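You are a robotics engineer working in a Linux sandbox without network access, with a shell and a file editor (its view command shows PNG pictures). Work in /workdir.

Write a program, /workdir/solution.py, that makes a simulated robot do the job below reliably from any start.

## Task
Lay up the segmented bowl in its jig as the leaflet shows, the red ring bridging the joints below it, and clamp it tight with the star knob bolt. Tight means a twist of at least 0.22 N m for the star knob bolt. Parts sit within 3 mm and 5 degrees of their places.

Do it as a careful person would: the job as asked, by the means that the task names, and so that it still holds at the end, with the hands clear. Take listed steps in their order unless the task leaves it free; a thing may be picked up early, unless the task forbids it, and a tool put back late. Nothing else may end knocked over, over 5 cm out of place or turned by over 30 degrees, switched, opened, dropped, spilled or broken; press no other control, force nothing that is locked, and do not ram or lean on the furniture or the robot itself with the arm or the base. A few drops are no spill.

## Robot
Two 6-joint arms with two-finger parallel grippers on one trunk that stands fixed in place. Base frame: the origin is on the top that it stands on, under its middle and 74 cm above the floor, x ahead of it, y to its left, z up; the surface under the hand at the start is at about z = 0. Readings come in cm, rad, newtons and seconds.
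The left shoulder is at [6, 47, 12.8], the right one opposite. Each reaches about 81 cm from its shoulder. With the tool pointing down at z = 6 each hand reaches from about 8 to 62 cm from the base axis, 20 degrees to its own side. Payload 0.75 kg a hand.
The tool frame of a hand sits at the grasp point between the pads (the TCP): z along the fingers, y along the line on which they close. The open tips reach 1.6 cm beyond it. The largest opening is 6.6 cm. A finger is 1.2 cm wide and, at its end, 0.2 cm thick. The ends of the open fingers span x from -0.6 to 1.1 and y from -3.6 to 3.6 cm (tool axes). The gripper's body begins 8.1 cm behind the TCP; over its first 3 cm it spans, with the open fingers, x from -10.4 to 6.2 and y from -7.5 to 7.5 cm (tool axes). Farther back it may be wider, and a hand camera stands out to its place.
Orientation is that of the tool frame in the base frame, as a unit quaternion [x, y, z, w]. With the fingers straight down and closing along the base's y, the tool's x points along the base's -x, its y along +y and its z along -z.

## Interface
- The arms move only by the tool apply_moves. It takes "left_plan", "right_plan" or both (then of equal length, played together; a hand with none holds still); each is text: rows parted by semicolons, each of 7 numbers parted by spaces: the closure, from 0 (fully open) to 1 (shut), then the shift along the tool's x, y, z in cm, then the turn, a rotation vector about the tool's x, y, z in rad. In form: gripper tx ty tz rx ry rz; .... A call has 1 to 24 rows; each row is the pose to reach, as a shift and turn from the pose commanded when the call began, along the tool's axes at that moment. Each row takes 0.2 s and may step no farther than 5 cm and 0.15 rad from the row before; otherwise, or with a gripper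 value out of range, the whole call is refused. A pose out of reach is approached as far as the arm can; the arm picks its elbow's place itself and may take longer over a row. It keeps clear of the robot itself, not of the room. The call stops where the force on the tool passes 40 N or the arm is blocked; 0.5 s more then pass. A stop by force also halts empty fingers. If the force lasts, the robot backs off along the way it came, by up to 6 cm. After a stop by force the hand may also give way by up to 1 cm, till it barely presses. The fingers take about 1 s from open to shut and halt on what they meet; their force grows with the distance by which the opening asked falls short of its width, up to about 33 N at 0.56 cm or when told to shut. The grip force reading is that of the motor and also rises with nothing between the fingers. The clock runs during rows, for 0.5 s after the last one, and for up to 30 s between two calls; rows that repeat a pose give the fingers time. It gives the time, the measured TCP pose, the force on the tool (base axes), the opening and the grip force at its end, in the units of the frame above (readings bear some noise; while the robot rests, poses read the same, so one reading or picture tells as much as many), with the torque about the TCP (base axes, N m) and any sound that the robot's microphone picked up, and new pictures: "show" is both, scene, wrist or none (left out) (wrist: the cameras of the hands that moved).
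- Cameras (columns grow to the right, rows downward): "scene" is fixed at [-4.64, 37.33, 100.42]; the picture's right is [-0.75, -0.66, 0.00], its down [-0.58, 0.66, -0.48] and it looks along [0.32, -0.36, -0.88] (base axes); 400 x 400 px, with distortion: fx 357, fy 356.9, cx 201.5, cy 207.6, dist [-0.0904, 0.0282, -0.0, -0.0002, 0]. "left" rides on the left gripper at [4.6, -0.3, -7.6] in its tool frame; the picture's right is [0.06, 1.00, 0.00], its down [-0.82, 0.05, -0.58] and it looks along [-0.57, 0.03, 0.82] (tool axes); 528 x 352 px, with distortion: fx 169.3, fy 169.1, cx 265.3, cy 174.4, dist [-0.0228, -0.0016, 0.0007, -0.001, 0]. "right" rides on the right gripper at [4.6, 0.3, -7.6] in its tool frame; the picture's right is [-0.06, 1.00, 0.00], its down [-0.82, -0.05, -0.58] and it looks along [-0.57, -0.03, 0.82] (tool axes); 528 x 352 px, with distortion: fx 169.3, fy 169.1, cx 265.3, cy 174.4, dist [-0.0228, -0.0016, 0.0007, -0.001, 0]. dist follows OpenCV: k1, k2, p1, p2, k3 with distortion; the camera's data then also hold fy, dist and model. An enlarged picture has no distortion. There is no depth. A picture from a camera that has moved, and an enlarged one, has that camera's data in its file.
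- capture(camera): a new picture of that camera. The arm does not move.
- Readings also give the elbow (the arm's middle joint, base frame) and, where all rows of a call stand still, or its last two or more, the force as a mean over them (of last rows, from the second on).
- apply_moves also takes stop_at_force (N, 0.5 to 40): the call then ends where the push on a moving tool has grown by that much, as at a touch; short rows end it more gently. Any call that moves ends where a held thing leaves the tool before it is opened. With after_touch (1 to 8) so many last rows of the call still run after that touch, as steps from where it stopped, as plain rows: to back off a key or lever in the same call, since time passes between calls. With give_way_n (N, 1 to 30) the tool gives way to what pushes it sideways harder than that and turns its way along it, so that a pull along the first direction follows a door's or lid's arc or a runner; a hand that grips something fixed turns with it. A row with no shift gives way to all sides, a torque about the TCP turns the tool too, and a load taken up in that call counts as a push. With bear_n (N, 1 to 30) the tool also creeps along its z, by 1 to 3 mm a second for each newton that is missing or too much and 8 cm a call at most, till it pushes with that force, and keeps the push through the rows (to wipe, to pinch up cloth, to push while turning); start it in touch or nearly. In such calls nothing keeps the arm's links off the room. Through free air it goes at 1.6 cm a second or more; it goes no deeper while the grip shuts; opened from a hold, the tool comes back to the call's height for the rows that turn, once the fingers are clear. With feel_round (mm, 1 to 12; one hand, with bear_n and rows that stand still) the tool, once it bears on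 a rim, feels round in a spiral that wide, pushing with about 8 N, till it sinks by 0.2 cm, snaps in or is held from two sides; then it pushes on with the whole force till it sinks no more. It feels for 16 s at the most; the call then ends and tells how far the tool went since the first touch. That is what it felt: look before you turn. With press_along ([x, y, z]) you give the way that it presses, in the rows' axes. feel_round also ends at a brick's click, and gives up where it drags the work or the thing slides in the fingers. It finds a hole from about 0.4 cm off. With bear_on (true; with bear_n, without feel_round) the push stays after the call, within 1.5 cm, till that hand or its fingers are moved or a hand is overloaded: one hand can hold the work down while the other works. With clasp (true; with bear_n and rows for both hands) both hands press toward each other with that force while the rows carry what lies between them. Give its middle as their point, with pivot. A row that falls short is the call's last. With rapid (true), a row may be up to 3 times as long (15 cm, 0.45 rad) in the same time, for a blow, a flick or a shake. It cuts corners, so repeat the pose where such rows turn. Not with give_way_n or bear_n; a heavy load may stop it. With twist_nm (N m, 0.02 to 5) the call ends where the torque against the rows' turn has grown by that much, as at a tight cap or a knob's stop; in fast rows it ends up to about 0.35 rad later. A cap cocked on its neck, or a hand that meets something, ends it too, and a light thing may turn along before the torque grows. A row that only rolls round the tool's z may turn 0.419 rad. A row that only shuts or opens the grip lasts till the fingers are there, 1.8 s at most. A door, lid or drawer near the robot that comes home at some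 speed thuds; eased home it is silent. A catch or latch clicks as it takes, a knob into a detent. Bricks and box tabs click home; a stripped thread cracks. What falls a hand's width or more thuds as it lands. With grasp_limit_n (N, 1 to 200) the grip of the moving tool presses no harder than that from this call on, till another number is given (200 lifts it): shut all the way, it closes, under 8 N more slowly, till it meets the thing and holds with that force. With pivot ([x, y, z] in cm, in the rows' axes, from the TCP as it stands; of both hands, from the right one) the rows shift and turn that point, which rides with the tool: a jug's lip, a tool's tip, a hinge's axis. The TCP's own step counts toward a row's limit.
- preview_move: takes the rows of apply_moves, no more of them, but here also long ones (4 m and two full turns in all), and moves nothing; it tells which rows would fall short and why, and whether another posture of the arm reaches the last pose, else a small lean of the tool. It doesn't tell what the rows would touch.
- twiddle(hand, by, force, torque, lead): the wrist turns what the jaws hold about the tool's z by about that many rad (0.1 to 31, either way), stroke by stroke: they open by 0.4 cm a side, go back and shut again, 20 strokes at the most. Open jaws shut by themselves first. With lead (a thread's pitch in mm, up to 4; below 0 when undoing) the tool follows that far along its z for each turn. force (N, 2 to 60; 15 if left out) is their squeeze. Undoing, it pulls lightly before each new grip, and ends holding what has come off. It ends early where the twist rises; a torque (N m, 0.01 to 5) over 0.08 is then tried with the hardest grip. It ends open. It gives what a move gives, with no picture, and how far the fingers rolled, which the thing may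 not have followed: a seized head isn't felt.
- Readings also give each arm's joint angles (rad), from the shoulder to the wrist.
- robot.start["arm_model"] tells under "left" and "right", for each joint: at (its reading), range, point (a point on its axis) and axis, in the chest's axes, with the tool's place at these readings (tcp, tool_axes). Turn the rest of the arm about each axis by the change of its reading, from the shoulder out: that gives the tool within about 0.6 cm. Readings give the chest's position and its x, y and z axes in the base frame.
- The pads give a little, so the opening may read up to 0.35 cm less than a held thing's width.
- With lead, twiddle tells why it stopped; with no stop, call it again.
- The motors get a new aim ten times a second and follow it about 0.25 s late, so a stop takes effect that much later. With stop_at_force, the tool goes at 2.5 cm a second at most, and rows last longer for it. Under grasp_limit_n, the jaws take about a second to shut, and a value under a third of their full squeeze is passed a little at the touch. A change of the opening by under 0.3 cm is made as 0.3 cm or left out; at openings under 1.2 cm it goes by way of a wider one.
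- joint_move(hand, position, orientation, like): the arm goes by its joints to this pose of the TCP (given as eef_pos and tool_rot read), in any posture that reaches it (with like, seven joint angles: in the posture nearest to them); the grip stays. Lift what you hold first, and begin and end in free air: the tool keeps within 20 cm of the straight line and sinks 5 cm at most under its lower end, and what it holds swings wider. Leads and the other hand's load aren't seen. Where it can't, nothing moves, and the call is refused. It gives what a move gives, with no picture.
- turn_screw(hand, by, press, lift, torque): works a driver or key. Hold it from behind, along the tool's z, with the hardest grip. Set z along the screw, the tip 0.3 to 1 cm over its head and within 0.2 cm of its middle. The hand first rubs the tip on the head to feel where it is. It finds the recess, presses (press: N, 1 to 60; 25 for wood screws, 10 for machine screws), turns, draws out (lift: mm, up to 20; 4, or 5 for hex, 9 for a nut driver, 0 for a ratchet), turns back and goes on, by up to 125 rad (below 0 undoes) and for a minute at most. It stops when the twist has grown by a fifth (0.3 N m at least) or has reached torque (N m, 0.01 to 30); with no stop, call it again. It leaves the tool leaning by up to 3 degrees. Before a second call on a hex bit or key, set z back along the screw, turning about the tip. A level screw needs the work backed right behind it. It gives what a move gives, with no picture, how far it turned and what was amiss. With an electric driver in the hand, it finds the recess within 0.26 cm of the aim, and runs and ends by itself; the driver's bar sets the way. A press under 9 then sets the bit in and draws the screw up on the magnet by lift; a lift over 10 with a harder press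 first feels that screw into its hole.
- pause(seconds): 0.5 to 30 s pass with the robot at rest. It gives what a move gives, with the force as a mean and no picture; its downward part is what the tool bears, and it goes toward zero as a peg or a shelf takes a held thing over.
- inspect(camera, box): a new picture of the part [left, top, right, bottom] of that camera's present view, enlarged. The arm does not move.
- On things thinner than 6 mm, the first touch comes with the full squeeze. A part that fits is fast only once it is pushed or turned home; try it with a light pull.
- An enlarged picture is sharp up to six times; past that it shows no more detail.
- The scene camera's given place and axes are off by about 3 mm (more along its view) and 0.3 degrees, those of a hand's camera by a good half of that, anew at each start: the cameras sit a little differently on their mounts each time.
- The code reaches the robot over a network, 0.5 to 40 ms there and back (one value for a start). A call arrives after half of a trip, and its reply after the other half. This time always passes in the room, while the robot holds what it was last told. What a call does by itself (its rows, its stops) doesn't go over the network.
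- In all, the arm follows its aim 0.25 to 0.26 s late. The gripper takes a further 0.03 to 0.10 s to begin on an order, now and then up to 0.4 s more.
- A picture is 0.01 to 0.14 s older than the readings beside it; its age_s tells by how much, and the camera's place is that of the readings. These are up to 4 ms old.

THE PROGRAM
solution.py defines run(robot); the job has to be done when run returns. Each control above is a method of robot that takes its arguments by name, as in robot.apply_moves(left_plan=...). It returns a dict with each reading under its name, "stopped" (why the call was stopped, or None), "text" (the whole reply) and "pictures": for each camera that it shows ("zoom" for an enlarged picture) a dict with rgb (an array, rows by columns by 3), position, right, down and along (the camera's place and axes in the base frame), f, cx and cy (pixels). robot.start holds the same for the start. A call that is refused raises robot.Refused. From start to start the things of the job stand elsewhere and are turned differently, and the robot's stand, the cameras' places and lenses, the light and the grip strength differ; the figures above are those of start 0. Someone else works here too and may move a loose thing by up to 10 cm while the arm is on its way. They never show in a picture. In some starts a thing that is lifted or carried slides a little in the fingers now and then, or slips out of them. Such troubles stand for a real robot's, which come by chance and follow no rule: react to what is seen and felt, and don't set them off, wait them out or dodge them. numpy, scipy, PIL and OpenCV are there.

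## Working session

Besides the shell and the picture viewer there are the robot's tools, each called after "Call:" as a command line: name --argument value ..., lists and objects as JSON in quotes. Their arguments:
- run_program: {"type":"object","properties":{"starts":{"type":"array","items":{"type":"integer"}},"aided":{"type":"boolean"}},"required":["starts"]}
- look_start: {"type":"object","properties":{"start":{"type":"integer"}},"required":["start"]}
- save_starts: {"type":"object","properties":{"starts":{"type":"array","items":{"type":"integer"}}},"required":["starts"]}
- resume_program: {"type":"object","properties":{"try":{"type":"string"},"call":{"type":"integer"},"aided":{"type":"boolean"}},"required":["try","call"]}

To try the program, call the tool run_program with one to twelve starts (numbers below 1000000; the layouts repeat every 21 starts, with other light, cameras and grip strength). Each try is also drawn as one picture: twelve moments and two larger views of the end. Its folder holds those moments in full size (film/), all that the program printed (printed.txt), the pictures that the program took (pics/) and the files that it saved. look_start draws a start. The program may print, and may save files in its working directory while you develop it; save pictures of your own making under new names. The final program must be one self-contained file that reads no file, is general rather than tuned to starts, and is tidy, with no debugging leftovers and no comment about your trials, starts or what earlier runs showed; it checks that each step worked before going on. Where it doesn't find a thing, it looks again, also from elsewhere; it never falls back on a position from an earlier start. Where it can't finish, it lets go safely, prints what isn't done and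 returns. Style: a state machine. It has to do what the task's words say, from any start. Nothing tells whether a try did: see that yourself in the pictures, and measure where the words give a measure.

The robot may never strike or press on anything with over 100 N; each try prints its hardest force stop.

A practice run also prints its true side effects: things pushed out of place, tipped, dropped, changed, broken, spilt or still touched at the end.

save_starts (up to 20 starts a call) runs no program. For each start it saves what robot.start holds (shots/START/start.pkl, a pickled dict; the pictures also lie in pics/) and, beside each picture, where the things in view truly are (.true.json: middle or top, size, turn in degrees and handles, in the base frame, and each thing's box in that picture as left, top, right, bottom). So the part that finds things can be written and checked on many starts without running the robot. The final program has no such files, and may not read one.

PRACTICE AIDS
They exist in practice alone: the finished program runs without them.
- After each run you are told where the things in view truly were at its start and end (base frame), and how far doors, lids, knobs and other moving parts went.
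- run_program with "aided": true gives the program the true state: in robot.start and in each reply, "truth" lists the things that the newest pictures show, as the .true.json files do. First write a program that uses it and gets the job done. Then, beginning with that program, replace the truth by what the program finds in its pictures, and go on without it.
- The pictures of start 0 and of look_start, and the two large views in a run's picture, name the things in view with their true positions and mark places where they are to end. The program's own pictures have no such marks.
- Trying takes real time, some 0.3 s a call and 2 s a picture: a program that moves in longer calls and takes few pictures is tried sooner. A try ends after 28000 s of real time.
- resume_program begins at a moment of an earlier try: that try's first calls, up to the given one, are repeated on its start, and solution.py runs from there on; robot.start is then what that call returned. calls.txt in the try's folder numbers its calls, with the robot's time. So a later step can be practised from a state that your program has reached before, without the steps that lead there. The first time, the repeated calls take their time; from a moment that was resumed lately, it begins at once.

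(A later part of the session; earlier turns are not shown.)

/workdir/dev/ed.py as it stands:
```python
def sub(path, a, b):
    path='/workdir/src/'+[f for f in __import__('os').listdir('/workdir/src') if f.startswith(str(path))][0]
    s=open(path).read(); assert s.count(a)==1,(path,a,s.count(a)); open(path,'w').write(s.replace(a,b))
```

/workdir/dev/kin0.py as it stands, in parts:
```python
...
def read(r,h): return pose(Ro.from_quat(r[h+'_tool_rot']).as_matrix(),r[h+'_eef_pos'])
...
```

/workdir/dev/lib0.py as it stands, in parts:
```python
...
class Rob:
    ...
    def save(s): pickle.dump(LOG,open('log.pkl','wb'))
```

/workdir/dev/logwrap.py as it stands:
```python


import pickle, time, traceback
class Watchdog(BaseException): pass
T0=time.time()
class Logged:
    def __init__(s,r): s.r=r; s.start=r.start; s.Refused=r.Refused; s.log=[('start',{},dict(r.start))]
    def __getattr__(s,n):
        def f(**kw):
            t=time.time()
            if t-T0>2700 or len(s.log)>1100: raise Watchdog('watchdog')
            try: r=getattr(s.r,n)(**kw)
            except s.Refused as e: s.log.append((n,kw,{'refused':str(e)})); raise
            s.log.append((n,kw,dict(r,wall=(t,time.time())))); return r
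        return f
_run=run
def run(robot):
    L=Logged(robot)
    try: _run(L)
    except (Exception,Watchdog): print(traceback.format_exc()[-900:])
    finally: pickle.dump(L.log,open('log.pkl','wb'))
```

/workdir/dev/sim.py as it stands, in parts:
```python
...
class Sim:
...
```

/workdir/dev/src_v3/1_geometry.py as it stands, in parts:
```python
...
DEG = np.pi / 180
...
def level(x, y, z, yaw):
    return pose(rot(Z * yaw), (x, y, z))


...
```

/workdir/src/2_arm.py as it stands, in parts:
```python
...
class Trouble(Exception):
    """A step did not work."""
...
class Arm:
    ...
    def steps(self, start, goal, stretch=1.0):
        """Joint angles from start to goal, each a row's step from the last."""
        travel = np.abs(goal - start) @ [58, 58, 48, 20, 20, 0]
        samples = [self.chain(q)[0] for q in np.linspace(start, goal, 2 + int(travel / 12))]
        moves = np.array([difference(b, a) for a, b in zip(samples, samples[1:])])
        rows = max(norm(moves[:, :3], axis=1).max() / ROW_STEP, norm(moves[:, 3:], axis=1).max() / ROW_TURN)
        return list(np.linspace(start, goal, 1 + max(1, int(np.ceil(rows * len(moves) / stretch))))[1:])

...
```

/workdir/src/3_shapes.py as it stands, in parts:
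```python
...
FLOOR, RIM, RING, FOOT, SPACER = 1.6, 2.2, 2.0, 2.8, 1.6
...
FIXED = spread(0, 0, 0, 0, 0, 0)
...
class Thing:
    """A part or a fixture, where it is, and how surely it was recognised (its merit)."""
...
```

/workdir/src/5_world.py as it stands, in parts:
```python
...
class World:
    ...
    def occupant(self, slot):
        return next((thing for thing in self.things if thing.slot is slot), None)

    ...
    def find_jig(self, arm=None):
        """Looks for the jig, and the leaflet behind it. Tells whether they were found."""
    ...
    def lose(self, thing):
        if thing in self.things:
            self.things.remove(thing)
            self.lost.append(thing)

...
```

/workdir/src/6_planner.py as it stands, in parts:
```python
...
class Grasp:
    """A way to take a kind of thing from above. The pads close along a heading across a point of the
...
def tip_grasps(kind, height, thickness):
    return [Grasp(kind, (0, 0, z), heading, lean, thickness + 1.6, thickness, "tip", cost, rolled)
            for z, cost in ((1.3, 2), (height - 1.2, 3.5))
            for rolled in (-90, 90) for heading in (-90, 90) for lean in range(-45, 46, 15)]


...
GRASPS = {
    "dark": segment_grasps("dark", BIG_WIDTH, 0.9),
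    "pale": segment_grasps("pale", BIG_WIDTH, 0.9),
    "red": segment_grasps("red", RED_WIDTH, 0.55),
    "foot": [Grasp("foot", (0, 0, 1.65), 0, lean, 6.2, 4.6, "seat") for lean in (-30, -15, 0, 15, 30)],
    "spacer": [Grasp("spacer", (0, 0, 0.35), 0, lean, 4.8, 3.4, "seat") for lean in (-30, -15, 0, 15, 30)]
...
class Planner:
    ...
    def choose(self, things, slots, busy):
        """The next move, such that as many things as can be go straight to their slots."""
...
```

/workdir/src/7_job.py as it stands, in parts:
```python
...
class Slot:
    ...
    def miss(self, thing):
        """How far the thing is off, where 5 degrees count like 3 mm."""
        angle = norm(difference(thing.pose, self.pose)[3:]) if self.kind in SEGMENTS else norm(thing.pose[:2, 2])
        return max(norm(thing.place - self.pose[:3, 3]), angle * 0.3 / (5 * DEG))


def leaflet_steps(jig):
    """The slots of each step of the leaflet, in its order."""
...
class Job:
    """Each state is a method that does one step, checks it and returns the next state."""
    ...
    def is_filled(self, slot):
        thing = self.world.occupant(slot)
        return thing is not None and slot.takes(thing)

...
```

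View /workdir/v/a.png

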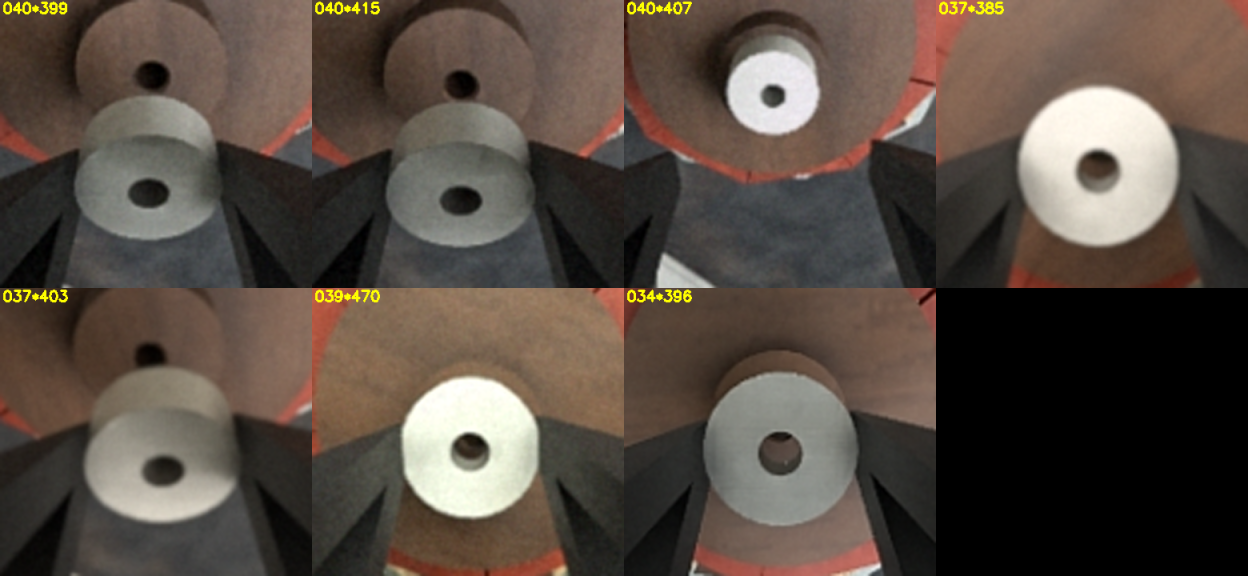

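```bash
cd /workdir/dev; python - <<'E'
from ed import sub
sub(6,'''    "spacer": [Grasp("spacer", (0, 0, 0.35), 0, lean, 4.8, 3.4, "seat") for lean in (-30, -15, 0, 15, 30)]
''','''    # At a lean of 30 degrees, the camera looks straight down on the spacer and places it best.
    "spacer": [Grasp("spacer", (0, 0, 0.35), 0, lean, 4.8, 3.4, "seat", (30 - lean) / 25) for lean in range(-30, 31, 15)]
''')
sub(6,'''for lean in range(-30, 31, 15)]
    + tip_grasps("spacer", 3.4, SPACER),''','''
               for lean in (-30, -15, 0, 15, 30)] + tip_grasps("spacer", 3.4, SPACER),''')
sub(6,'''(30 - lean) / 25) \n''','''(30 - lean) / 25)\n''')
sub(7,'''        """Whether the thing sits well here. After each try a little more is let pass."""
        return self.kind == "bolt" or self.miss(thing) < min(0.17 + 0.04 * self.tries, 0.27)
''','''        """Whether the thing sits well here. After each try a little more is let pass, and most for the
        spacer, which the bolt will draw to the middle."""
        allowance = min(0.1 * self.tries, 0.35) if self.kind == "spacer" else min(0.04 * self.tries, 0.1)
        return self.kind == "bolt" or self.miss(thing) < 0.17 + allowance
''')
sub(7,'''                self.world.lose(other)
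        return self.choose
''','''                self.world.lose(other)
        self.planner.failures[arm, grasp] += 0.15 * (not self.is_filled(slot))
        return self.choose
''')
sub(7,'''            raise Trouble("the bolt does not go down to its nut")
''','''            raise Trouble("the bolt does not go down to its nut")
        self.world.occupant(self.steps[4][0]).pose = self.steps[4][0].pose
''')
E
grep -n -A3 'At a lean' ../src/6_planner.py; cd ..; ./build.sh src/*.py dev/logwrap.py; cd dev; cat > t84.py <<'E'
from common import *
from sim import Sim
for s in (0,4,7,13,17,12):
    R=Sim(s); J=Job(R); W=J.world; W.find_jig(); J.steps=leaflet_steps(W.jig); W.things=[]
    for st in J.steps[:4]:
        for sl in st: t=Thing(sl.kind,sl.pose,FIXED); t.slot=sl; W.things.append(t)
    out=[]
    for p in ((13,-26),(42,-32),(33,-50),(28,-12),(50,-45)):
        t=Thing('spacer',level(*p,0,0)); W.things.append(t); m=J.planner.choose([t],J.steps[4],None); W.things.remove(t)
        out.append((m.arm.name[0],round(np.arctan2(-inv(m.grasp.in_hand)[0,2],-inv(m.grasp.in_hand)[2,2])/DEG),bool(m.slot)))
    print(s,out,[round(np.arctan2(-inv(g.in_hand)[0,2],-inv(g.in_hand)[2,2])/DEG) for g in GRASPS['spacer'][:5]])
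E
timeout 100 python t84.py
```

```text
176:    # At a lean of 30 degrees, the camera looks straight down on the spacer and places it best.
177-    "spacer": [Grasp("spacer", (0, 0, 0.35), 0, lean, 4.8, 3.4, "seat", (30 - lean) / 25)
178-               for lean in (-30, -15, 0, 15, 30)] + tip_grasps("spacer", 3.4, SPACER),
179-    "bolt": [Grasp("bolt", (0, 0, 0.7), heading, lean, 5.6, 4.0, "seat" if heading == 0 and -40 < lean < 0 else "carry")
2123 solution.pyTraceback (most recent call last):
  File "/workdir/dev/t84.py", line 9, in <module>
    t=Thing('spacer',level(*p,0,0)); W.things.append(t); m=J.planner.choose([t],J.steps[4],None); W.things.remove(t)
                                                           ~~~~~~~~~~~~~~~~^^^^^^^^^^^^^^^^^^^^^
  File "/workdir/src/6_planner.py", line 237, in choose
    return self.push(things[pairs[0][0]])
           ~~~~~~~~~^^^^^^^^^^^^^^^^^^^^^
  File "/workdir/src/6_planner.py", line 315, in push
    raise Trouble(f"the {thing.kind} part lies where the fingers cannot get at it")
common.Trouble: the spacer part lies where the fingers cannot get at it
```

```bash
cd /workdir; cat dev/t84.py; awk 'length>120' src/*.py; cat build.sh; wc -l src/*.py
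```

```text
from common import *
from sim import Sim
for s in (0,4,7,13,17,12):
    R=Sim(s); J=Job(R); W=J.world; W.find_jig(); J.steps=leaflet_steps(W.jig); W.things=[]
    for st in J.steps[:4]:
        for sl in st: t=Thing(sl.kind,sl.pose,FIXED); t.slot=sl; W.things.append(t)
    out=[]
    for p in ((13,-26),(42,-32),(33,-50),(28,-12),(50,-45)):
        t=Thing('spacer',level(*p,0,0)); W.things.append(t); m=J.planner.choose([t],J.steps[4],None); W.things.remove(t)
        out.append((m.arm.name[0],round(np.arctan2(-inv(m.grasp.in_hand)[0,2],-inv(m.grasp.in_hand)[2,2])/DEG),bool(m.slot)))
    print(s,out,[round(np.arctan2(-inv(g.in_hand)[0,2],-inv(g.in_hand)[2,2])/DEG) for g in GRASPS['spacer'][:5]])
#!/bin/bash
# build.sh files... -> solution.py
cd /workdir; cat "$@" > solution.py; python -c "import ast;ast.parse(open('solution.py').read())" && wc -l solution.py
   110 src/1_geometry.py
   303 src/2_arm.py
   185 src/3_shapes.py
   303 src/4_vision.py
   337 src/5_world.py
   382 src/6_planner.py
   482 src/7_job.py
  2102 total
```

```bash
cd /workdir/dev; sed -i 's/(28,-12),//' t84.py; timeout 200 python t84.py
```

```text
0 [('r', 30, True), ('r', 30, True), ('r', 30, True), ('r', 30, True)] [-30, -15, 0, 15, 30]
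4 [('r', 30, True), ('r', 30, True), ('r', 30, True), ('r', 30, True)] [-30, -15, 0, 15, 30]
7 [('r', 30, True), ('r', 30, True), ('r', 30, True), ('r', 30, True)] [-30, -15, 0, 15, 30]
13 [('r', 30, True), ('r', 30, True), ('r', 30, True), ('r', 30, True)] [-30, -15, 0, 15, 30]
17 [('r', 30, True), ('r', 30, True), ('r', 30, True), ('r', 30, True)] [-30, -15, 0, 15, 30]
12 [('r', 30, True), ('r', 30, True), ('r', 30, True), ('r', 30, True)] [-30, -15, 0, 15, 30]
```

```bash
cd /workdir; cat src/7_job.py
```

```text
# ---------------------------------------------------------------------------------------------- job

PITCH, STROKE, TORQUE, KNOB_OPENING = 0.125, 5.4, 0.36, 5.4
PATIENCE, SEARCH_ROUNDS, TIME_LIMIT = 30, 3, 2000

# A part's way into its place, each step as (outward, up): where it is looked at, where it comes down
# to, where it is steadied, and where it is pressed.
WAYS_IN = {
    "dark": [(0.5, 3.4), (0.5, 0.85), (-0.1, 0.85), (-0.1, -0.03), (0.12, -0.05)],
    "red": [(0.55, 3.4), (0.55, 0.35), (0.06, 0.3), (0.06, -0.06)],
    "flat": [(0, 3.4), (0, 0.6), (0, 0.35), (0, -0.06)],
}
WAYS_IN["pale"] = WAYS_IN["dark"]


class Slot:
    """The place of one part in the jig."""

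    def __init__(self, kind, frame):
        self.kind, self.pose, self.tries = kind, frame, 0
        self.layer = round(frame[2, 3])

    def takes(self, thing):
        """Whether the thing sits well here. After each try a little more is let pass, and most for the
        spacer, which the bolt will draw to the middle."""
        allowance = min(0.1 * self.tries, 0.35) if self.kind == "spacer" else min(0.04 * self.tries, 0.1)
        return self.kind == "bolt" or self.miss(thing) < 0.17 + allowance

    def miss(self, thing):
        """How far the thing is off, where 5 degrees count like 3 mm."""
        angle = norm(difference(thing.pose, self.pose)[3:]) if self.kind in SEGMENTS else norm(thing.pose[:2, 2])
        return max(norm(thing.place - self.pose[:3, 3]), angle * 0.3 / (5 * DEG))


def leaflet_steps(jig):
    """The slots of each step of the leaflet, in its order."""
    def ring(kind, radius, z, eighths):
        return [Slot(kind, jig.pose @ turn(Z * EIGHTH * i) @ shift(radius, 0, z + RING / 2)) for i in eighths]

    def centred(kind, z):
        return [Slot(kind, jig.pose @ shift(z=z))]

    top = FLOOR + 2 * RING
    return [ring("dark", 6.9, FLOOR, range(0, 8, 2)), ring("pale", 6.9, FLOOR, range(1, 8, 2)),
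            ring("red", 5.9, FLOOR + RING, np.arange(8) + 0.5), centred("foot", top), centred("spacer", top + FOOT),
            centred("bolt", CLAMPED)]


def covers(thing, slot):
    """Whether a thing in the jig lies on top of this slot."""
    offset = thing.place - slot.pose[:3, 3]
    return thing.slot.layer > slot.layer and (thing.kind not in SEGMENTS or norm(offset[:2]) < 5)


class Job:
    """Each state is a method that does one step, checks it and returns the next state."""

    def __init__(self, robot):
        self.link = Link(robot)
        self.arms = [Arm(self.link, name) for name in ("left", "right")]
        self.world = World(self.link)
        self.planner = Planner(self.world, self.arms)
        self.steps, self.move, self.retried, self.held, self.busy = [], None, None, None, None
        self.troubles, self.rounds, self.knob_height, self.tight = 0, 0, np.inf, False

    def run(self):
        state = self.survey
        while state:
            try:
                state = state()
            except (Trouble, ArithmeticError, ValueError, cv2.error) as trouble:
                print(f"{state.__name__}: {trouble}")
                self.troubles += 1
                last_chances = {PATIENCE + 3: self.let_go, PATIENCE + 4: self.finish, PATIENCE + 5: None}
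                state = last_chances.get(self.troubles, self.recover)
        self.report()

    def report(self):
        undone = Counter(slot.kind for slot in itertools.chain(*self.steps)
                         if not (thing := self.world.occupant(slot)) or slot.miss(thing) > 0.3)
        for kind, count in undone.items():
            print(f"Not done: {count} {kind} part(s) not in place.")
        print("The bolt is tight." if self.tight else "Not done: the bowl is not clamped.")

    # Helpers

    def go(self, arm, goal):
        """Brings an arm to a pose in free air, after the other one has made way."""
        if self.busy not in (None, arm):
            self.park(self.busy)
        self.busy = arm
        arm.arrive(Room(self.world, self.held).route(arm, arm.inverse(goal), self.held))

    def park(self, arm):
        self.go(arm, rest_pose(arm))
        self.busy = None

    def look_at(self, arm, point, distance, **wishes):
        self.go(arm, Room(self.world).vantage(arm, point, distance, **wishes))
        return self.world.look(arm)

    def seek_jig(self, arm):
        """Looks for the jig with a hand's camera, from high over the table."""
        rest = arm.inverse(rest_pose(arm))
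        arm.arrive([rest, arm.inverse(level(25, -10 * arm.side, 26, 0) @ DOWN @ turn(Y * 10 * DEG))])
        found = self.world.find_jig(arm)
        arm.arrive([rest])
        return found

    def round_knob(self, arm, turned=0.0):
        """The tool's pose round the knob of the clamped bolt, with the wrist on its axis."""
        centre = self.world.jig.place
        return level(*centre[:2], CLAMPED + 0.8, np.arctan2(*(centre - arm.shoulder)[1::-1]) + turned) @ DOWN

    def seek_knob(self, arm, bolt):
        """Looks from one side after another whether the bolt stands in the stack, and how high."""
        arm.opening = KNOB_OPENING
        for turned in (0, 0.8, -0.8):
            self.go(arm, self.round_knob(arm, turned) @ shift(9, 0, -2))
            if self.world.sight_knob(arm, bolt):
                return True
        return False

    def nearer_arm(self, point):
        return min(self.arms, key=lambda arm: norm(point - arm.shoulder))

    def seated(self):
        return [thing for thing in self.world.things if thing.slot]

    def over_jig(self, thing):
        return thing.place[2] > 2 and norm((thing.place - self.world.jig.place)[:2]) < 15

    def is_filled(self, slot):
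        thing = self.world.occupant(slot)
        return thing is not None and slot.takes(thing)

    # States

    def survey(self):
        """Finds the jig and the parts, and lets each arm learn its errors over the jig."""
        for arm in self.arms:
            arm.fall_in_step()
            arm.arrive([arm.inverse(rest_pose(arm)), out_of_view(arm, self.link.robot.start["pictures"]["scene"])])
        if not self.world.find_jig() and not any(map(self.seek_jig, self.arms)):
            raise Trouble("the jig is not to be seen")
        self.world.scan()
        self.world.forget_views()
        for arm in self.arms:
            arm.arrive([arm.inverse(rest_pose(arm))])
        for arm in self.arms:
            arm.opening = 4.8
            for distance, heading in ((30, 0), (24, -90), (17, 60)):
                view = self.look_at(arm, self.world.jig.place + Z * FLOOR, distance, heading=heading * arm.side * DEG)
                self.world.discover(view)
            if not self.world.sight_fingers(arm):
                raise Trouble(f"the {arm.name} fingertips are not to be seen")
        self.steps = leaflet_steps(self.world.jig)
        return self.choose

    def choose(self):
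        """Picks the next part of the first step that is not done, once nothing lies in its way."""
        world, self.move = self.world, None
        if self.tight or self.troubles > PATIENCE or self.link.readings["time"] > TIME_LIMIT:
            return self.finish
        if self.is_filled(self.steps[-1][0]):
            return self.gauge
        world.lost = [thing for thing in world.lost if world.missing()[thing.kind] or self.over_jig(thing)]
        if world.lost:
            return self.examine
        slots = next(empty for step in self.steps if (empty := [s for s in step if not self.is_filled(s)]))
        in_the_way = [t for t in world.things if t.astray or t.slot and any(covers(t, slot) for slot in slots)]
        things = [thing for thing in world.of_kind(slots[0].kind) if thing.slot in (None, *slots)]
        if in_the_way:
            self.move = self.planner.clear_away(max(in_the_way, key=lambda thing: thing.place[2]))
        elif not things or world.unseen and world.missing() and self.rounds == 0:
            return self.search
        else:
            self.move = self.planner.choose(things, slots, self.busy)
        return self.approach

    def search(self):
        """Looks at a part of the table that has not been seen yet; when all has been, begins anew."""
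        world = self.world
        if not world.unseen:
            self.rounds += 1
            world.lost = [Thing(kind, world.jig.pose) for kind in world.missing() if kind in GRASPS]
            world.forget_views()
            return self.choose if self.rounds <= SEARCH_ROUNDS else self.finish
        near = (self.busy or self.arms[0]).tool()[:3, 3]
        world.unseen.sort(key=lambda spot: norm(spot - near))
        spot = world.unseen.pop(0)
        arm = self.nearer_arm(spot)
        arm.opening = 5.5
        world.discover(self.look_at(arm, spot, 30 - 3 * self.rounds, heading=[0, 1.2, -1.2][self.rounds % 3]))
        return self.choose

    def examine(self):
        """Looks from three sides where a part was lost. Near the jig, also sees what it has upset."""
        world, lost = self.world, self.world.lost.pop()
        top = max((thing.corners()[:, 2].max() for thing in self.seated()), default=0) * self.over_jig(lost)
        place, arm = np.r_[lost.place[:2], max(top, 1.5)], self.nearer_arm(lost.place)
        self.troubles, arm.opening = min(self.troubles + 1, PATIENCE + 2), FULL_OPENING
        views = [self.look_at(arm, place, 21, side=self.troubles + 2.1 * i) for i in range(3)]
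        if lost.kind == "bolt" and self.over_jig(lost) and self.seek_knob(arm, lost):
            lost.slot, lost.doubt = self.steps[-1][0], FIXED
            world.things.append(lost)
        stray = world.missing()[lost.kind] and find_stray(world, views, lost.kind, place)
        if stray:
            self.adopt(stray)
        if self.over_jig(lost):
            world.review(views, [t for t in self.seated() if not any(covers(o, t.slot) for o in self.seated())])
        for view in views:
            world.discover(view)
        if world.missing()[lost.kind] and not world.unseen:
            world.forget_views()
        return self.choose

    def adopt(self, stray):
        """Takes in a part that was found again: in or near its slot, flat on the table, or astray."""
        flat = laid_flat(stray.kind, stray.pose)
        slots = [slot for slot in itertools.chain(*self.steps[:-1])
                 if slot.kind == stray.kind and not self.world.occupant(slot) and slot.miss(stray) < 0.9]
        if slots:
            stray.slot, stray.doubt = slots[0], FIXED
        elif cdist(apply(flat, stray.shape.corners), stray.corners()).min(axis=1).max() < 0.5:
            stray.pose, stray.doubt = flat, LOOSE
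        stray.merit = 1.0
        self.world.things.append(stray)

    def approach(self):
        """Hovers over the part, and makes sure that it lies there and needs moving."""
        thing, arm, grasp, source, _, slot = self.move
        expected, arm.opening = thing.pose, grasp.opening
        self.go(arm, source @ inv(grasp.in_hand) @ shift(z=-HOVER))
        view = self.world.look(arm, doubted=[thing] * bool(thing.slot))
        if slot and self.is_filled(slot) or not thing.slot and not self.world.confirm(view, thing):
            return self.choose
        moved = difference(thing.pose, expected)
        self.move = self.move._replace(source=nudge(source, moved))
        still_fits = self.planner.holds(Room(self.world, thing), [self.move.source], [(arm, grasp)], 0)
        return self.grip if still_fits and norm(moved[:3]) < 2 and norm(moved[3:]) < 0.2 else self.choose

    def grip(self):
        thing, arm, grasp, source, _, _ = self.move
        goal = source @ inv(grasp.in_hand)
        arm.settle([goal @ shift(z=-2.5)], 0.2, PAD)
        arm.settle([goal], 0.15, PAD, may_touch=True)
        width = arm.set_opening(0, grasp_limit_n=8 if grasp.use == "slide" else 200)
        if abs(width - grasp.width) > 0.6:
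            raise Trouble(f"the grip on the {thing.kind} part is {width:.1f} cm wide")
        if grasp.use == "slide":
            return self.slide
        self.held, thing.slot, thing.in_hand = thing, None, inv(arm.tool()) @ source
        thing.in_hand[1] = grasp.in_hand[1]
        thing.in_hand = pose(Rotation.from_matrix(thing.in_hand[:3, :3]).as_matrix(), thing.in_hand[:3, 3])
        arm.arrive(arm.line(shift(z=LIFT) @ goal))
        return self.carry

    def slide(self):
        """Slides an awkwardly lying part along, in a light grip or before the fingertips."""
        thing, arm, grasp, source, target, _ = self.move
        thing.in_hand = inv(arm.tool()) @ source
        arm.follow(arm.line(target @ inv(grasp.in_hand)), stop_at_force=20)
        return self.release

    def way_in(self):
        """The tool's poses that set the held part down."""
        thing, _, _, _, target, slot = self.move
        steps = WAYS_IN.get(slot and slot.kind, WAYS_IN["flat"])
        return [shift(z=up) @ target @ shift(outward) @ inv(thing.in_hand) for outward, up in steps]

    def carry(self):
        """Brings the part over its place, and sees how it lies in the fingers."""
        thing, arm, _, _, _, slot = self.move
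        if slot and slot.kind == "bolt":
            return self.aim_bolt
        self.go(arm, self.way_in()[0])
        if not self.world.weigh_up(self.world.look(arm, thing), thing) and slot:
            raise Trouble(f"the {thing.kind} part cannot be made out in the fingers")
        return self.seat

    def seat(self):
        """Sets the part down: with care in a slot, straight down on the table."""
        thing, arm, _, _, _, slot = self.move
        above, lowered, steadied, *pressed = self.way_in()
        if slot:
            middle = thing.in_hand[:3, 3]
            arm.settle([shift(z=-0.8) @ above], 0.22, middle)
            arm.follow(arm.line(lowered))
            arm.settle([steadied], 0.15, middle)
            arm.settle(pressed, 0.14, middle, may_touch=True)
        else:
            arm.follow(arm.line(*pressed))
        return self.release

    def release(self):
        thing, arm, grasp, _, _, slot = self.move
        thing.pose, thing.slot = arm.tool() @ thing.in_hand, slot
        thing.doubt = FIXED if slot else ASTRAY
        if slot and slot.kind != "bolt":
            thing.pose = level(*thing.place[:2], slot.pose[2, 3], yaw_of(thing.pose))
        if not slot and (grasp.use != "slide" or not self.over_jig(thing)):
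            thing.pose, thing.doubt = laid_flat(thing.kind, thing.pose), LOOSE
        arm.set_opening(grasp.opening)
        self.held = None
        arm.arrive(arm.line(arm.tool() @ shift(z=-HOVER)))
        return self.choose if slot and slot.kind == "bolt" else self.check

    def check(self):
        """Sees where the part and its neighbours have come to lie."""
        thing, arm, grasp, _, _, slot = self.move
        if slot is None:
            self.planner.failures[arm, grasp] += 0.15
            self.world.confirm(self.world.look(arm), thing)
            return self.choose
        slot.tries += 1
        layer = [other for other in self.seated() if other.slot.layer == slot.layer]
        support = self.world.look(arm, doubted=layer).support
        for other in layer:
            if (support.get(other) or 0.5) < (0.6 if other is thing else 0.3):
                self.world.lose(other)
        self.planner.failures[arm, grasp] += 0.15 * (not self.is_filled(slot))
        return self.choose

    def tip_at(self, place, z):
        """The tool's pose that holds the bolt upright, with its tip at this place and height."""
        return pose(self.move.target[:3, :3], [*place[:2], z + TIP]) @ inv(self.held.in_hand)

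    def aim_bolt(self):
        """Holds the bolt's tip over the spacer, and takes a close look at both."""
        bolt, arm = self.move[:2]
        spacer = self.world.occupant(self.steps[4][0])
        self.go(arm, self.tip_at(spacer.place, STACK + 2))
        view = self.world.look(arm, bolt)
        self.world.weigh_up(view, bolt)
        arm.settle([self.tip_at(spacer.place, STACK + 1)], 0.25, apply(bolt.in_hand, -Z * TIP))
        view = self.world.look(arm, bolt, view.box(np.vstack([bolt.corners(), spacer.corners()]), 15))
        if not self.world.sight_bolt(view, bolt, [view.tool @ bolt.in_hand @ shift(z=z) for z in (0, 0.3, -0.3)]):
            raise Trouble("the bolt cannot be made out in the fingers")
        bolt.in_hand = inv(view.tool) @ bolt.pose
        return self.insert_bolt

    def insert_bolt(self):
        """Feeds the bolt through spacer and foot. Where the tip lands beside a hole, it tries round it."""
        bolt, arm = self.move[:2]
        tip, bias = apply(bolt.in_hand, -Z * TIP), np.zeros(2)
        for step, top in ((4, STACK), (3, STACK - SPACER)):
            hole = self.world.occupant(self.steps[step][0]).place[:2]
            for aside in bias + np.vstack([np.zeros((2, 2)), polygon(0.09, 4), polygon(0.16, 8)]):
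                arm.follow(arm.line(self.tip_at(hole + aside, top + 0.3)))
                arm.follow(arm.line(self.tip_at(hole + aside, top - 0.7)))
                if apply(arm.tool(), tip)[2] < top - 0.4:
                    bias = aside
                    break
            else:
                raise Trouble("the bolt does not find its hole")
        for z in (5, 2.5, FLOOR - 0.4):
            arm.follow(arm.line(self.tip_at(self.world.jig.place[:2] + bias, z)))
        if apply(arm.tool(), tip)[2] > FLOOR + 1:
            raise Trouble("the bolt does not go down to its nut")
        self.world.occupant(self.steps[4][0]).pose = self.steps[4][0].pose
        return self.release

    def gauge(self):
        """Sees how high the knob stands, and so whether the bolt is still to be run down."""
        bolt, arm = self.world.occupant(self.steps[-1][0]), self.nearer_arm(self.world.jig.place)
        if not self.seek_knob(arm, bolt):
            self.world.lose(bolt)
            raise Trouble("the bolt is not to be seen in the stack")
        runs = CLAMPED + 0.1 < bolt.place[2] < self.knob_height - 0.05
        self.knob_height = bolt.place[2]
        return self.screw if runs else self.tighten

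    @contextlib.contextmanager
    def hand_round_knob(self):
        """Brings the open pads down to two hollows of the knob, and raises them again afterwards."""
        arm, lobe = self.busy, self.world.occupant(self.steps[-1][0]).lobe
        grip = self.round_knob(arm, wrap(lobe - yaw_of(self.round_knob(arm)), 60 * DEG))
        self.go(arm, shift(z=3.5) @ grip)
        self.world.look(arm)
        grip = grip @ shift(*-arm.roll_centre())
        arm.settle([grip], 0.1)
        arm.relax(grip)
        yield arm
        arm.arrive(arm.line(shift(z=3.5) @ arm.tool()))
        arm.fall_in_step()

    def screw(self):
        """Runs the bolt down in long strokes and a light grip, till it resists."""
        with self.hand_round_knob() as arm:
            for _ in range(2 + int((self.knob_height - CLAMPED) / PITCH * 2 * np.pi / STROKE)):
                if not arm.roll(-STROKE / 2) or abs(arm.set_opening(0, grasp_limit_n=8) - 3.75) > 0.6:
                    raise Trouble("the fingers do not get hold of the knob")
                runs = arm.roll(STROKE / 2, twist_nm=0.13)
                arm.set_opening(KNOB_OPENING)
                if not runs:
                    break
        return self.gauge

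    def tighten(self):
        """Twists the knob till the torque is reached."""
        with self.hand_round_knob() as arm:
            reply = self.link.call("twiddle", hand=arm.name, by=6, force=15, torque=TORQUE, lead=10 * PITCH)
            arm.lose_step()
            self.tight = "torque asked" in (reply["stopped"] or "") and self.knob_height < CLAMPED + 0.35
        if not self.tight:
            self.knob_height = np.inf
            raise Trouble(f"the bolt does not clamp yet ({reply['stopped']})")
        return self.inspect

    def inspect(self):
        """Sees from two sides that the parts under the clamp have stayed in their places."""
        arm, place = self.busy, self.world.jig.place + Z * (STACK - 3)
        views = [self.look_at(arm, place, 21, side=side) for side in (np.pi / 2, -np.pi / 2)]
        self.world.review(views, self.world.of_kind("red") + self.world.of_kind("foot"))
        return self.finish

    def recover(self):
        """Gets the hand free after a step that failed. What it still holds is tried again, then set aside."""
        arm, move = self.busy, self.move
        if arm:
            if self.held:
                self.held.pose = arm.tool() @ self.held.in_hand
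                if arm.width() < move.grasp.width - 1:
                    self.held = None
            if not self.held and arm.opening == 0:
                arm.set_opening(min(arm.width() + 1.4, FULL_OPENING))
            self.back_out(arm)
        if move:
            self.planner.failures[move.arm, move.grasp] += 0.3
            if self.held:
                self.move = self.retried = self.planner.set_aside(move) if move is self.retried else move
                return self.carry
            self.world.lose(move.thing)
        return self.choose if self.steps else self.survey

    def back_out(self, arm):
        """Raises the hand, and what it holds, clear of the things round it."""
        tool = arm.tool()
        lowest = self.held.corners()[:, 2].min() if self.held else tool[2, 3] - 1.6
        tops = [thing.corners()[:, 2].max() for thing in (self.world.jig, *self.world.things)
                if thing is not self.held and norm((thing.place - tool[:3, 3])[:2]) < 11]
        rise = max(tops + [2]) + 1.5 - lowest
        if rise > 0:
            arm.follow(arm.line(shift(z=rise) @ tool if self.held else tool @ shift(z=-rise / max(-tool[2, 2], 0.6))))
        if not arm.in_step:
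            arm.fall_in_step()

    def let_go(self):
        """Lowers what is still held till it touches, and lets it go."""
        if self.held:
            arm, tool, self.held = self.busy, self.busy.tool(), None
            with contextlib.suppress(Trouble):
                arm.follow(arm.line(shift(z=2 - tool[2, 3]) @ tool), stop_at_force=12)
            arm.set_opening(min(arm.width() + 1.4, FULL_OPENING))
            arm.follow(arm.line(tool))
        return self.finish

    def finish(self):
        """Takes the hands clear."""
        if self.busy:
            self.park(self.busy)


def rest_pose(arm):
    return level(26, -46 * arm.side, 24, 0) @ DOWN


def out_of_view(arm, camera):
    """The joint angles, folded or stretched out, in which an arm hides least of the table's middle."""
    def gap(q):
        tool, _, joints = arm.chain(q)
        links = np.linspace(joints[1:4], [*joints[2:4], tool[:3, 3]], 12).reshape(-1, 3)
        return min(cdist(links, np.linspace([30, 0, RIM], camera["position"], 100)).min(), 15)

    return max(map(arm.inverse, (rest_pose(arm), level(54, -47 * arm.side, 13, -90 * arm.side * DEG) @ DOWN)), key=gap)


def run(robot):
    Job(robot).run()
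```

```bash
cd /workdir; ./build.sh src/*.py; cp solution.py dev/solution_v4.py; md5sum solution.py
```

```text
2102 solution.py
c293f74e6bc5d9a570a110a82d2da0b6  solution.py
```

Call:
run_program --starts '[20]'

```text
start 20: the program ran to its end; ended at 867 s after 480 calls; force stops 0; side effects: none; picture: runs/041_start20/film.png
truly, at the start (base frame, cm): dark segment middle [27.6, 32.9, 1.0], turned 122.0 degrees; pale segment middle [45.3, -36.4, 1.0], turned -22.0 degrees; dark segment middle [45.1, 8.2, 1.0], turned -5.0 degrees; pale segment middle [29.0, 23.8, 1.0], turned -109.0 degrees; dark segment middle [19.6, -7.0, 1.0], turned -119.0 degrees; pale segment middle [11.5, 10.1, 1.0], turned -116.0 degrees; dark segment middle [27.9, -16.5, 1.0], turned -143.0 degrees; pale segment middle [16.9, -36.6, 1.0], turned 32.0 degrees; red segment middle [41.8, -26.2, 1.0], turned 67.0 degrees; red segment middle [9.8, 18.8, 1.0], turned -58.0 degrees; red segment middle [36.9, 56.5, 1.0], turned -63.0 degrees; red segment middle [42.3, -16.2, 1.0], turned 54.0 degrees; red segment middle [52.4, 34.3, 1.0], turned 22.0 degrees; red segment middle [29.6, -41.1, 1.0], turned -164.0 degrees; red segment middle [55.8, -30.5, 1.0], turned -84.0 degrees; red segment middle [41.8, 18.4, 1.0], turned 123.0 degrees
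truly, at the end (base frame, cm): dark segment middle [31.5, 10.0, 2.6], turned 90.0 degrees; pale segment middle [36.4, 7.9, 2.6], turned 45.0 degrees; dark segment middle [38.5, 3.1, 2.6], turned 0.0 degrees; pale segment middle [26.5, 7.9, 2.6], turned 135.0 degrees; dark segment middle [24.5, 3.0, 2.6], turned -180.0 degrees; pale segment middle [36.4, -2.0, 2.6], turned -45.0 degrees; dark segment middle [31.5, -3.9, 2.6], turned -90.0 degrees; pale segment middle [26.6, -1.9, 2.6], turned -135.0 degrees; red segment middle [26.0, 0.8, 4.6], turned -157.0 degrees; red segment middle [26.1, 5.3, 4.6], turned 158.0 degrees; red segment middle [29.2, 8.5, 4.6], turned 113.0 degrees; red segment middle [33.8, -2.5, 4.6], turned -67.0 degrees; red segment middle [33.7, 8.4, 4.6], turned 68.0 degrees; red segment middle [29.2, -2.3, 4.6], turned -112.0 degrees; red segment middle [37.0, 0.8, 4.6], turned -22.0 degrees; red segment middle [37.0, 5.3, 4.6], turned 23.0 degrees
The bolt is tight.
```

View /workdir/runs/041_start20/film.png

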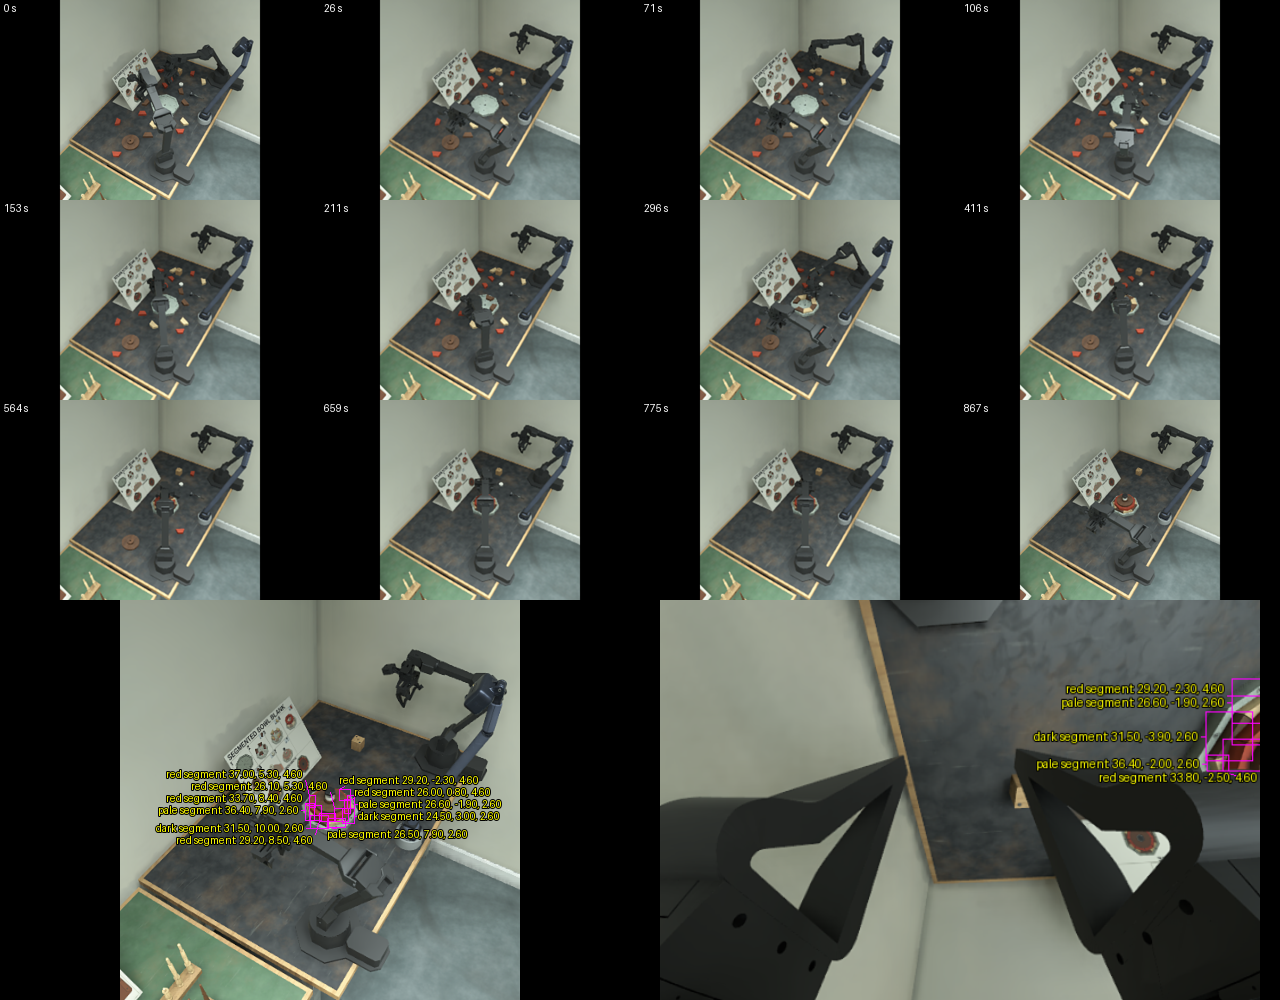

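```bash
cd /workdir; cat runs/041_start20/printed.txt; tail -25 runs/041_start20/calls.txt | cut -c1-260; ls runs/041_start20/ runs/041_start20/film
```

```text
The bolt is tight.
456 809.1 s apply_moves
457 810.0 s apply_moves
458 813.4 s apply_moves
459 815.3 s apply_moves
460 817.0 s apply_moves
461 818.0 s apply_moves
462 819.5 s apply_moves
463 820.2 s joint_move
464 823.2 s apply_moves
465 823.2 s capture
466 823.7 s inspect
467 827.3 s apply_moves
468 827.3 s capture
469 829.4 s apply_moves
470 830.4 s apply_moves
471 847.7 s twiddle
472 849.2 s apply_moves
473 850.0 s joint_move
474 852.4 s apply_moves
475 852.4 s capture
476 858.5 s apply_moves
477 859.2 s apply_moves
478 859.2 s capture
479 865.3 s apply_moves
480 867.2 s apply_moves
runs/041_start20/:
calls.txt
film
film.png
pics
printed.txt
solution.py

runs/041_start20/film:
00_0s.png
01_26s.png
02_71s.png
03_106s.png
04_153s.png
05_211s.png
06_296s.png
07_411s.png
08_564s.png
09_659s.png
10_775s.png
11_867s.png
```

```bash
cd /workdir; cat > dev/chk.py <<'E'
"""chk.py < truth line : deviation of every segment from its nominal place round the fitted jig centre."""
import sys,re,numpy as np
t=sys.stdin.read()
P=[(k,np.array(eval(p)),float(a)) for k,p,a in re.findall(r'(dark|pale|red) segment middle (\[.*?\]), turned (-?[\d.]+)',t)]
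c=np.mean([p[:2] for k,p,a in P],0); c=np.array([round((c[0]-1.5)/5)*5+1.5, round((c[1]-3)/5)*5+3]) if len(sys.argv)<2 else np.array(eval(sys.argv[1]))
print('n',len(P),'centre',c,'mean',np.mean([p[:2] for k,p,a in P],0).round(2))
w=[0,0]
for k,p,a in P:
    off=22.5 if k=='red' else 0; r,z=(5.9,4.6) if k=='red' else (6.9,2.6)
    b=np.degrees(np.arctan2(*(p[:2]-c)[::-1])); b=round((b-off)/45)*45+off
    q=np.r_[c+r*np.array([np.cos(np.radians(b)),np.sin(np.radians(b))]),z]
    d=np.linalg.norm(p-q); e=abs((a-b+180)%360-180); w=[max(w[0],d),max(w[1],e)]
    if k!='red' and (k=='dark')!=(round(b/45)%2==0): print('colour?',k,b)
print('worst %.1f mm, %.1f deg'%(w[0]*10,w[1]))
E
cat > dev/last.py <<'E'
import sys,glob
from PIL import Image
d=glob.glob('/workdir/runs/'+sys.argv[1])[0]
f=sorted(glob.glob(d+'/pics/*.png'),key=lambda s:int(s.split('/')[-1].split('_')[0]))[-int(sys.argv[2]) if len(sys.argv)>2 else -4:]
print([x.split('/')[-1] for x in f])
W=Image.new('RGB',(1400,470*((len(f)+1)//2)))
for i,x in enumerate(f):
    im=Image.open(x).convert('RGB'); s=min(700/im.width,470/im.height); W.paste(im.resize((int(im.width*s),int(im.height*s)),Image.LANCZOS),(700*(i%2),470*(i//2)))
W.save('/workdir/v/last.png')
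E
echo "dark segment middle [31.5, 10.0, 2.6], turned 90.0 degrees; pale segment middle [36.4, 7.9, 2.6], turned 45.0 degrees; dark segment middle [38.5, 3.1, 2.6], turned 0.0 degrees; pale segment middle [26.5, 7.9, 2.6], turned 135.0 degrees; dark segment middle [24.5, 3.0, 2.6], turned -180.0 degrees; pale segment middle [36.4, -2.0, 2.6], turned -45.0 degrees; dark segment middle [31.5, -3.9, 2.6], turned -90.0 degrees; pale segment middle [26.6, -1.9, 2.6], turned -135.0 degrees; red segment middle [26.0, 0.8, 4.6], turned -157.0 degrees; red segment middle [26.1, 5.3, 4.6], turned 158.0 degrees; red segment middle [29.2, 8.5, 4.6], turned 113.0 degrees; red segment middle [33.8, -2.5, 4.6], turned -67.0 degrees; red segment middle [33.7, 8.4, 4.6], turned 68.0 degrees; red segment middle [29.2, -2.3, 4.6], turned -112.0 degrees; red segment middle [37.0, 0.8, 4.6], turned -22.0 degrees; red segment middle [37.0, 5.3, 4.6], turned 23.0 degrees" | python dev/chk.py; python dev/last.py '041*' 4
```

```text
n 16 centre [31.5  3. ] mean [31.49  3.02]
worst 1.6 mm, 0.5 deg
['519_zoom.png', '521_left.png', '528_left.png', '531_left.png']
```

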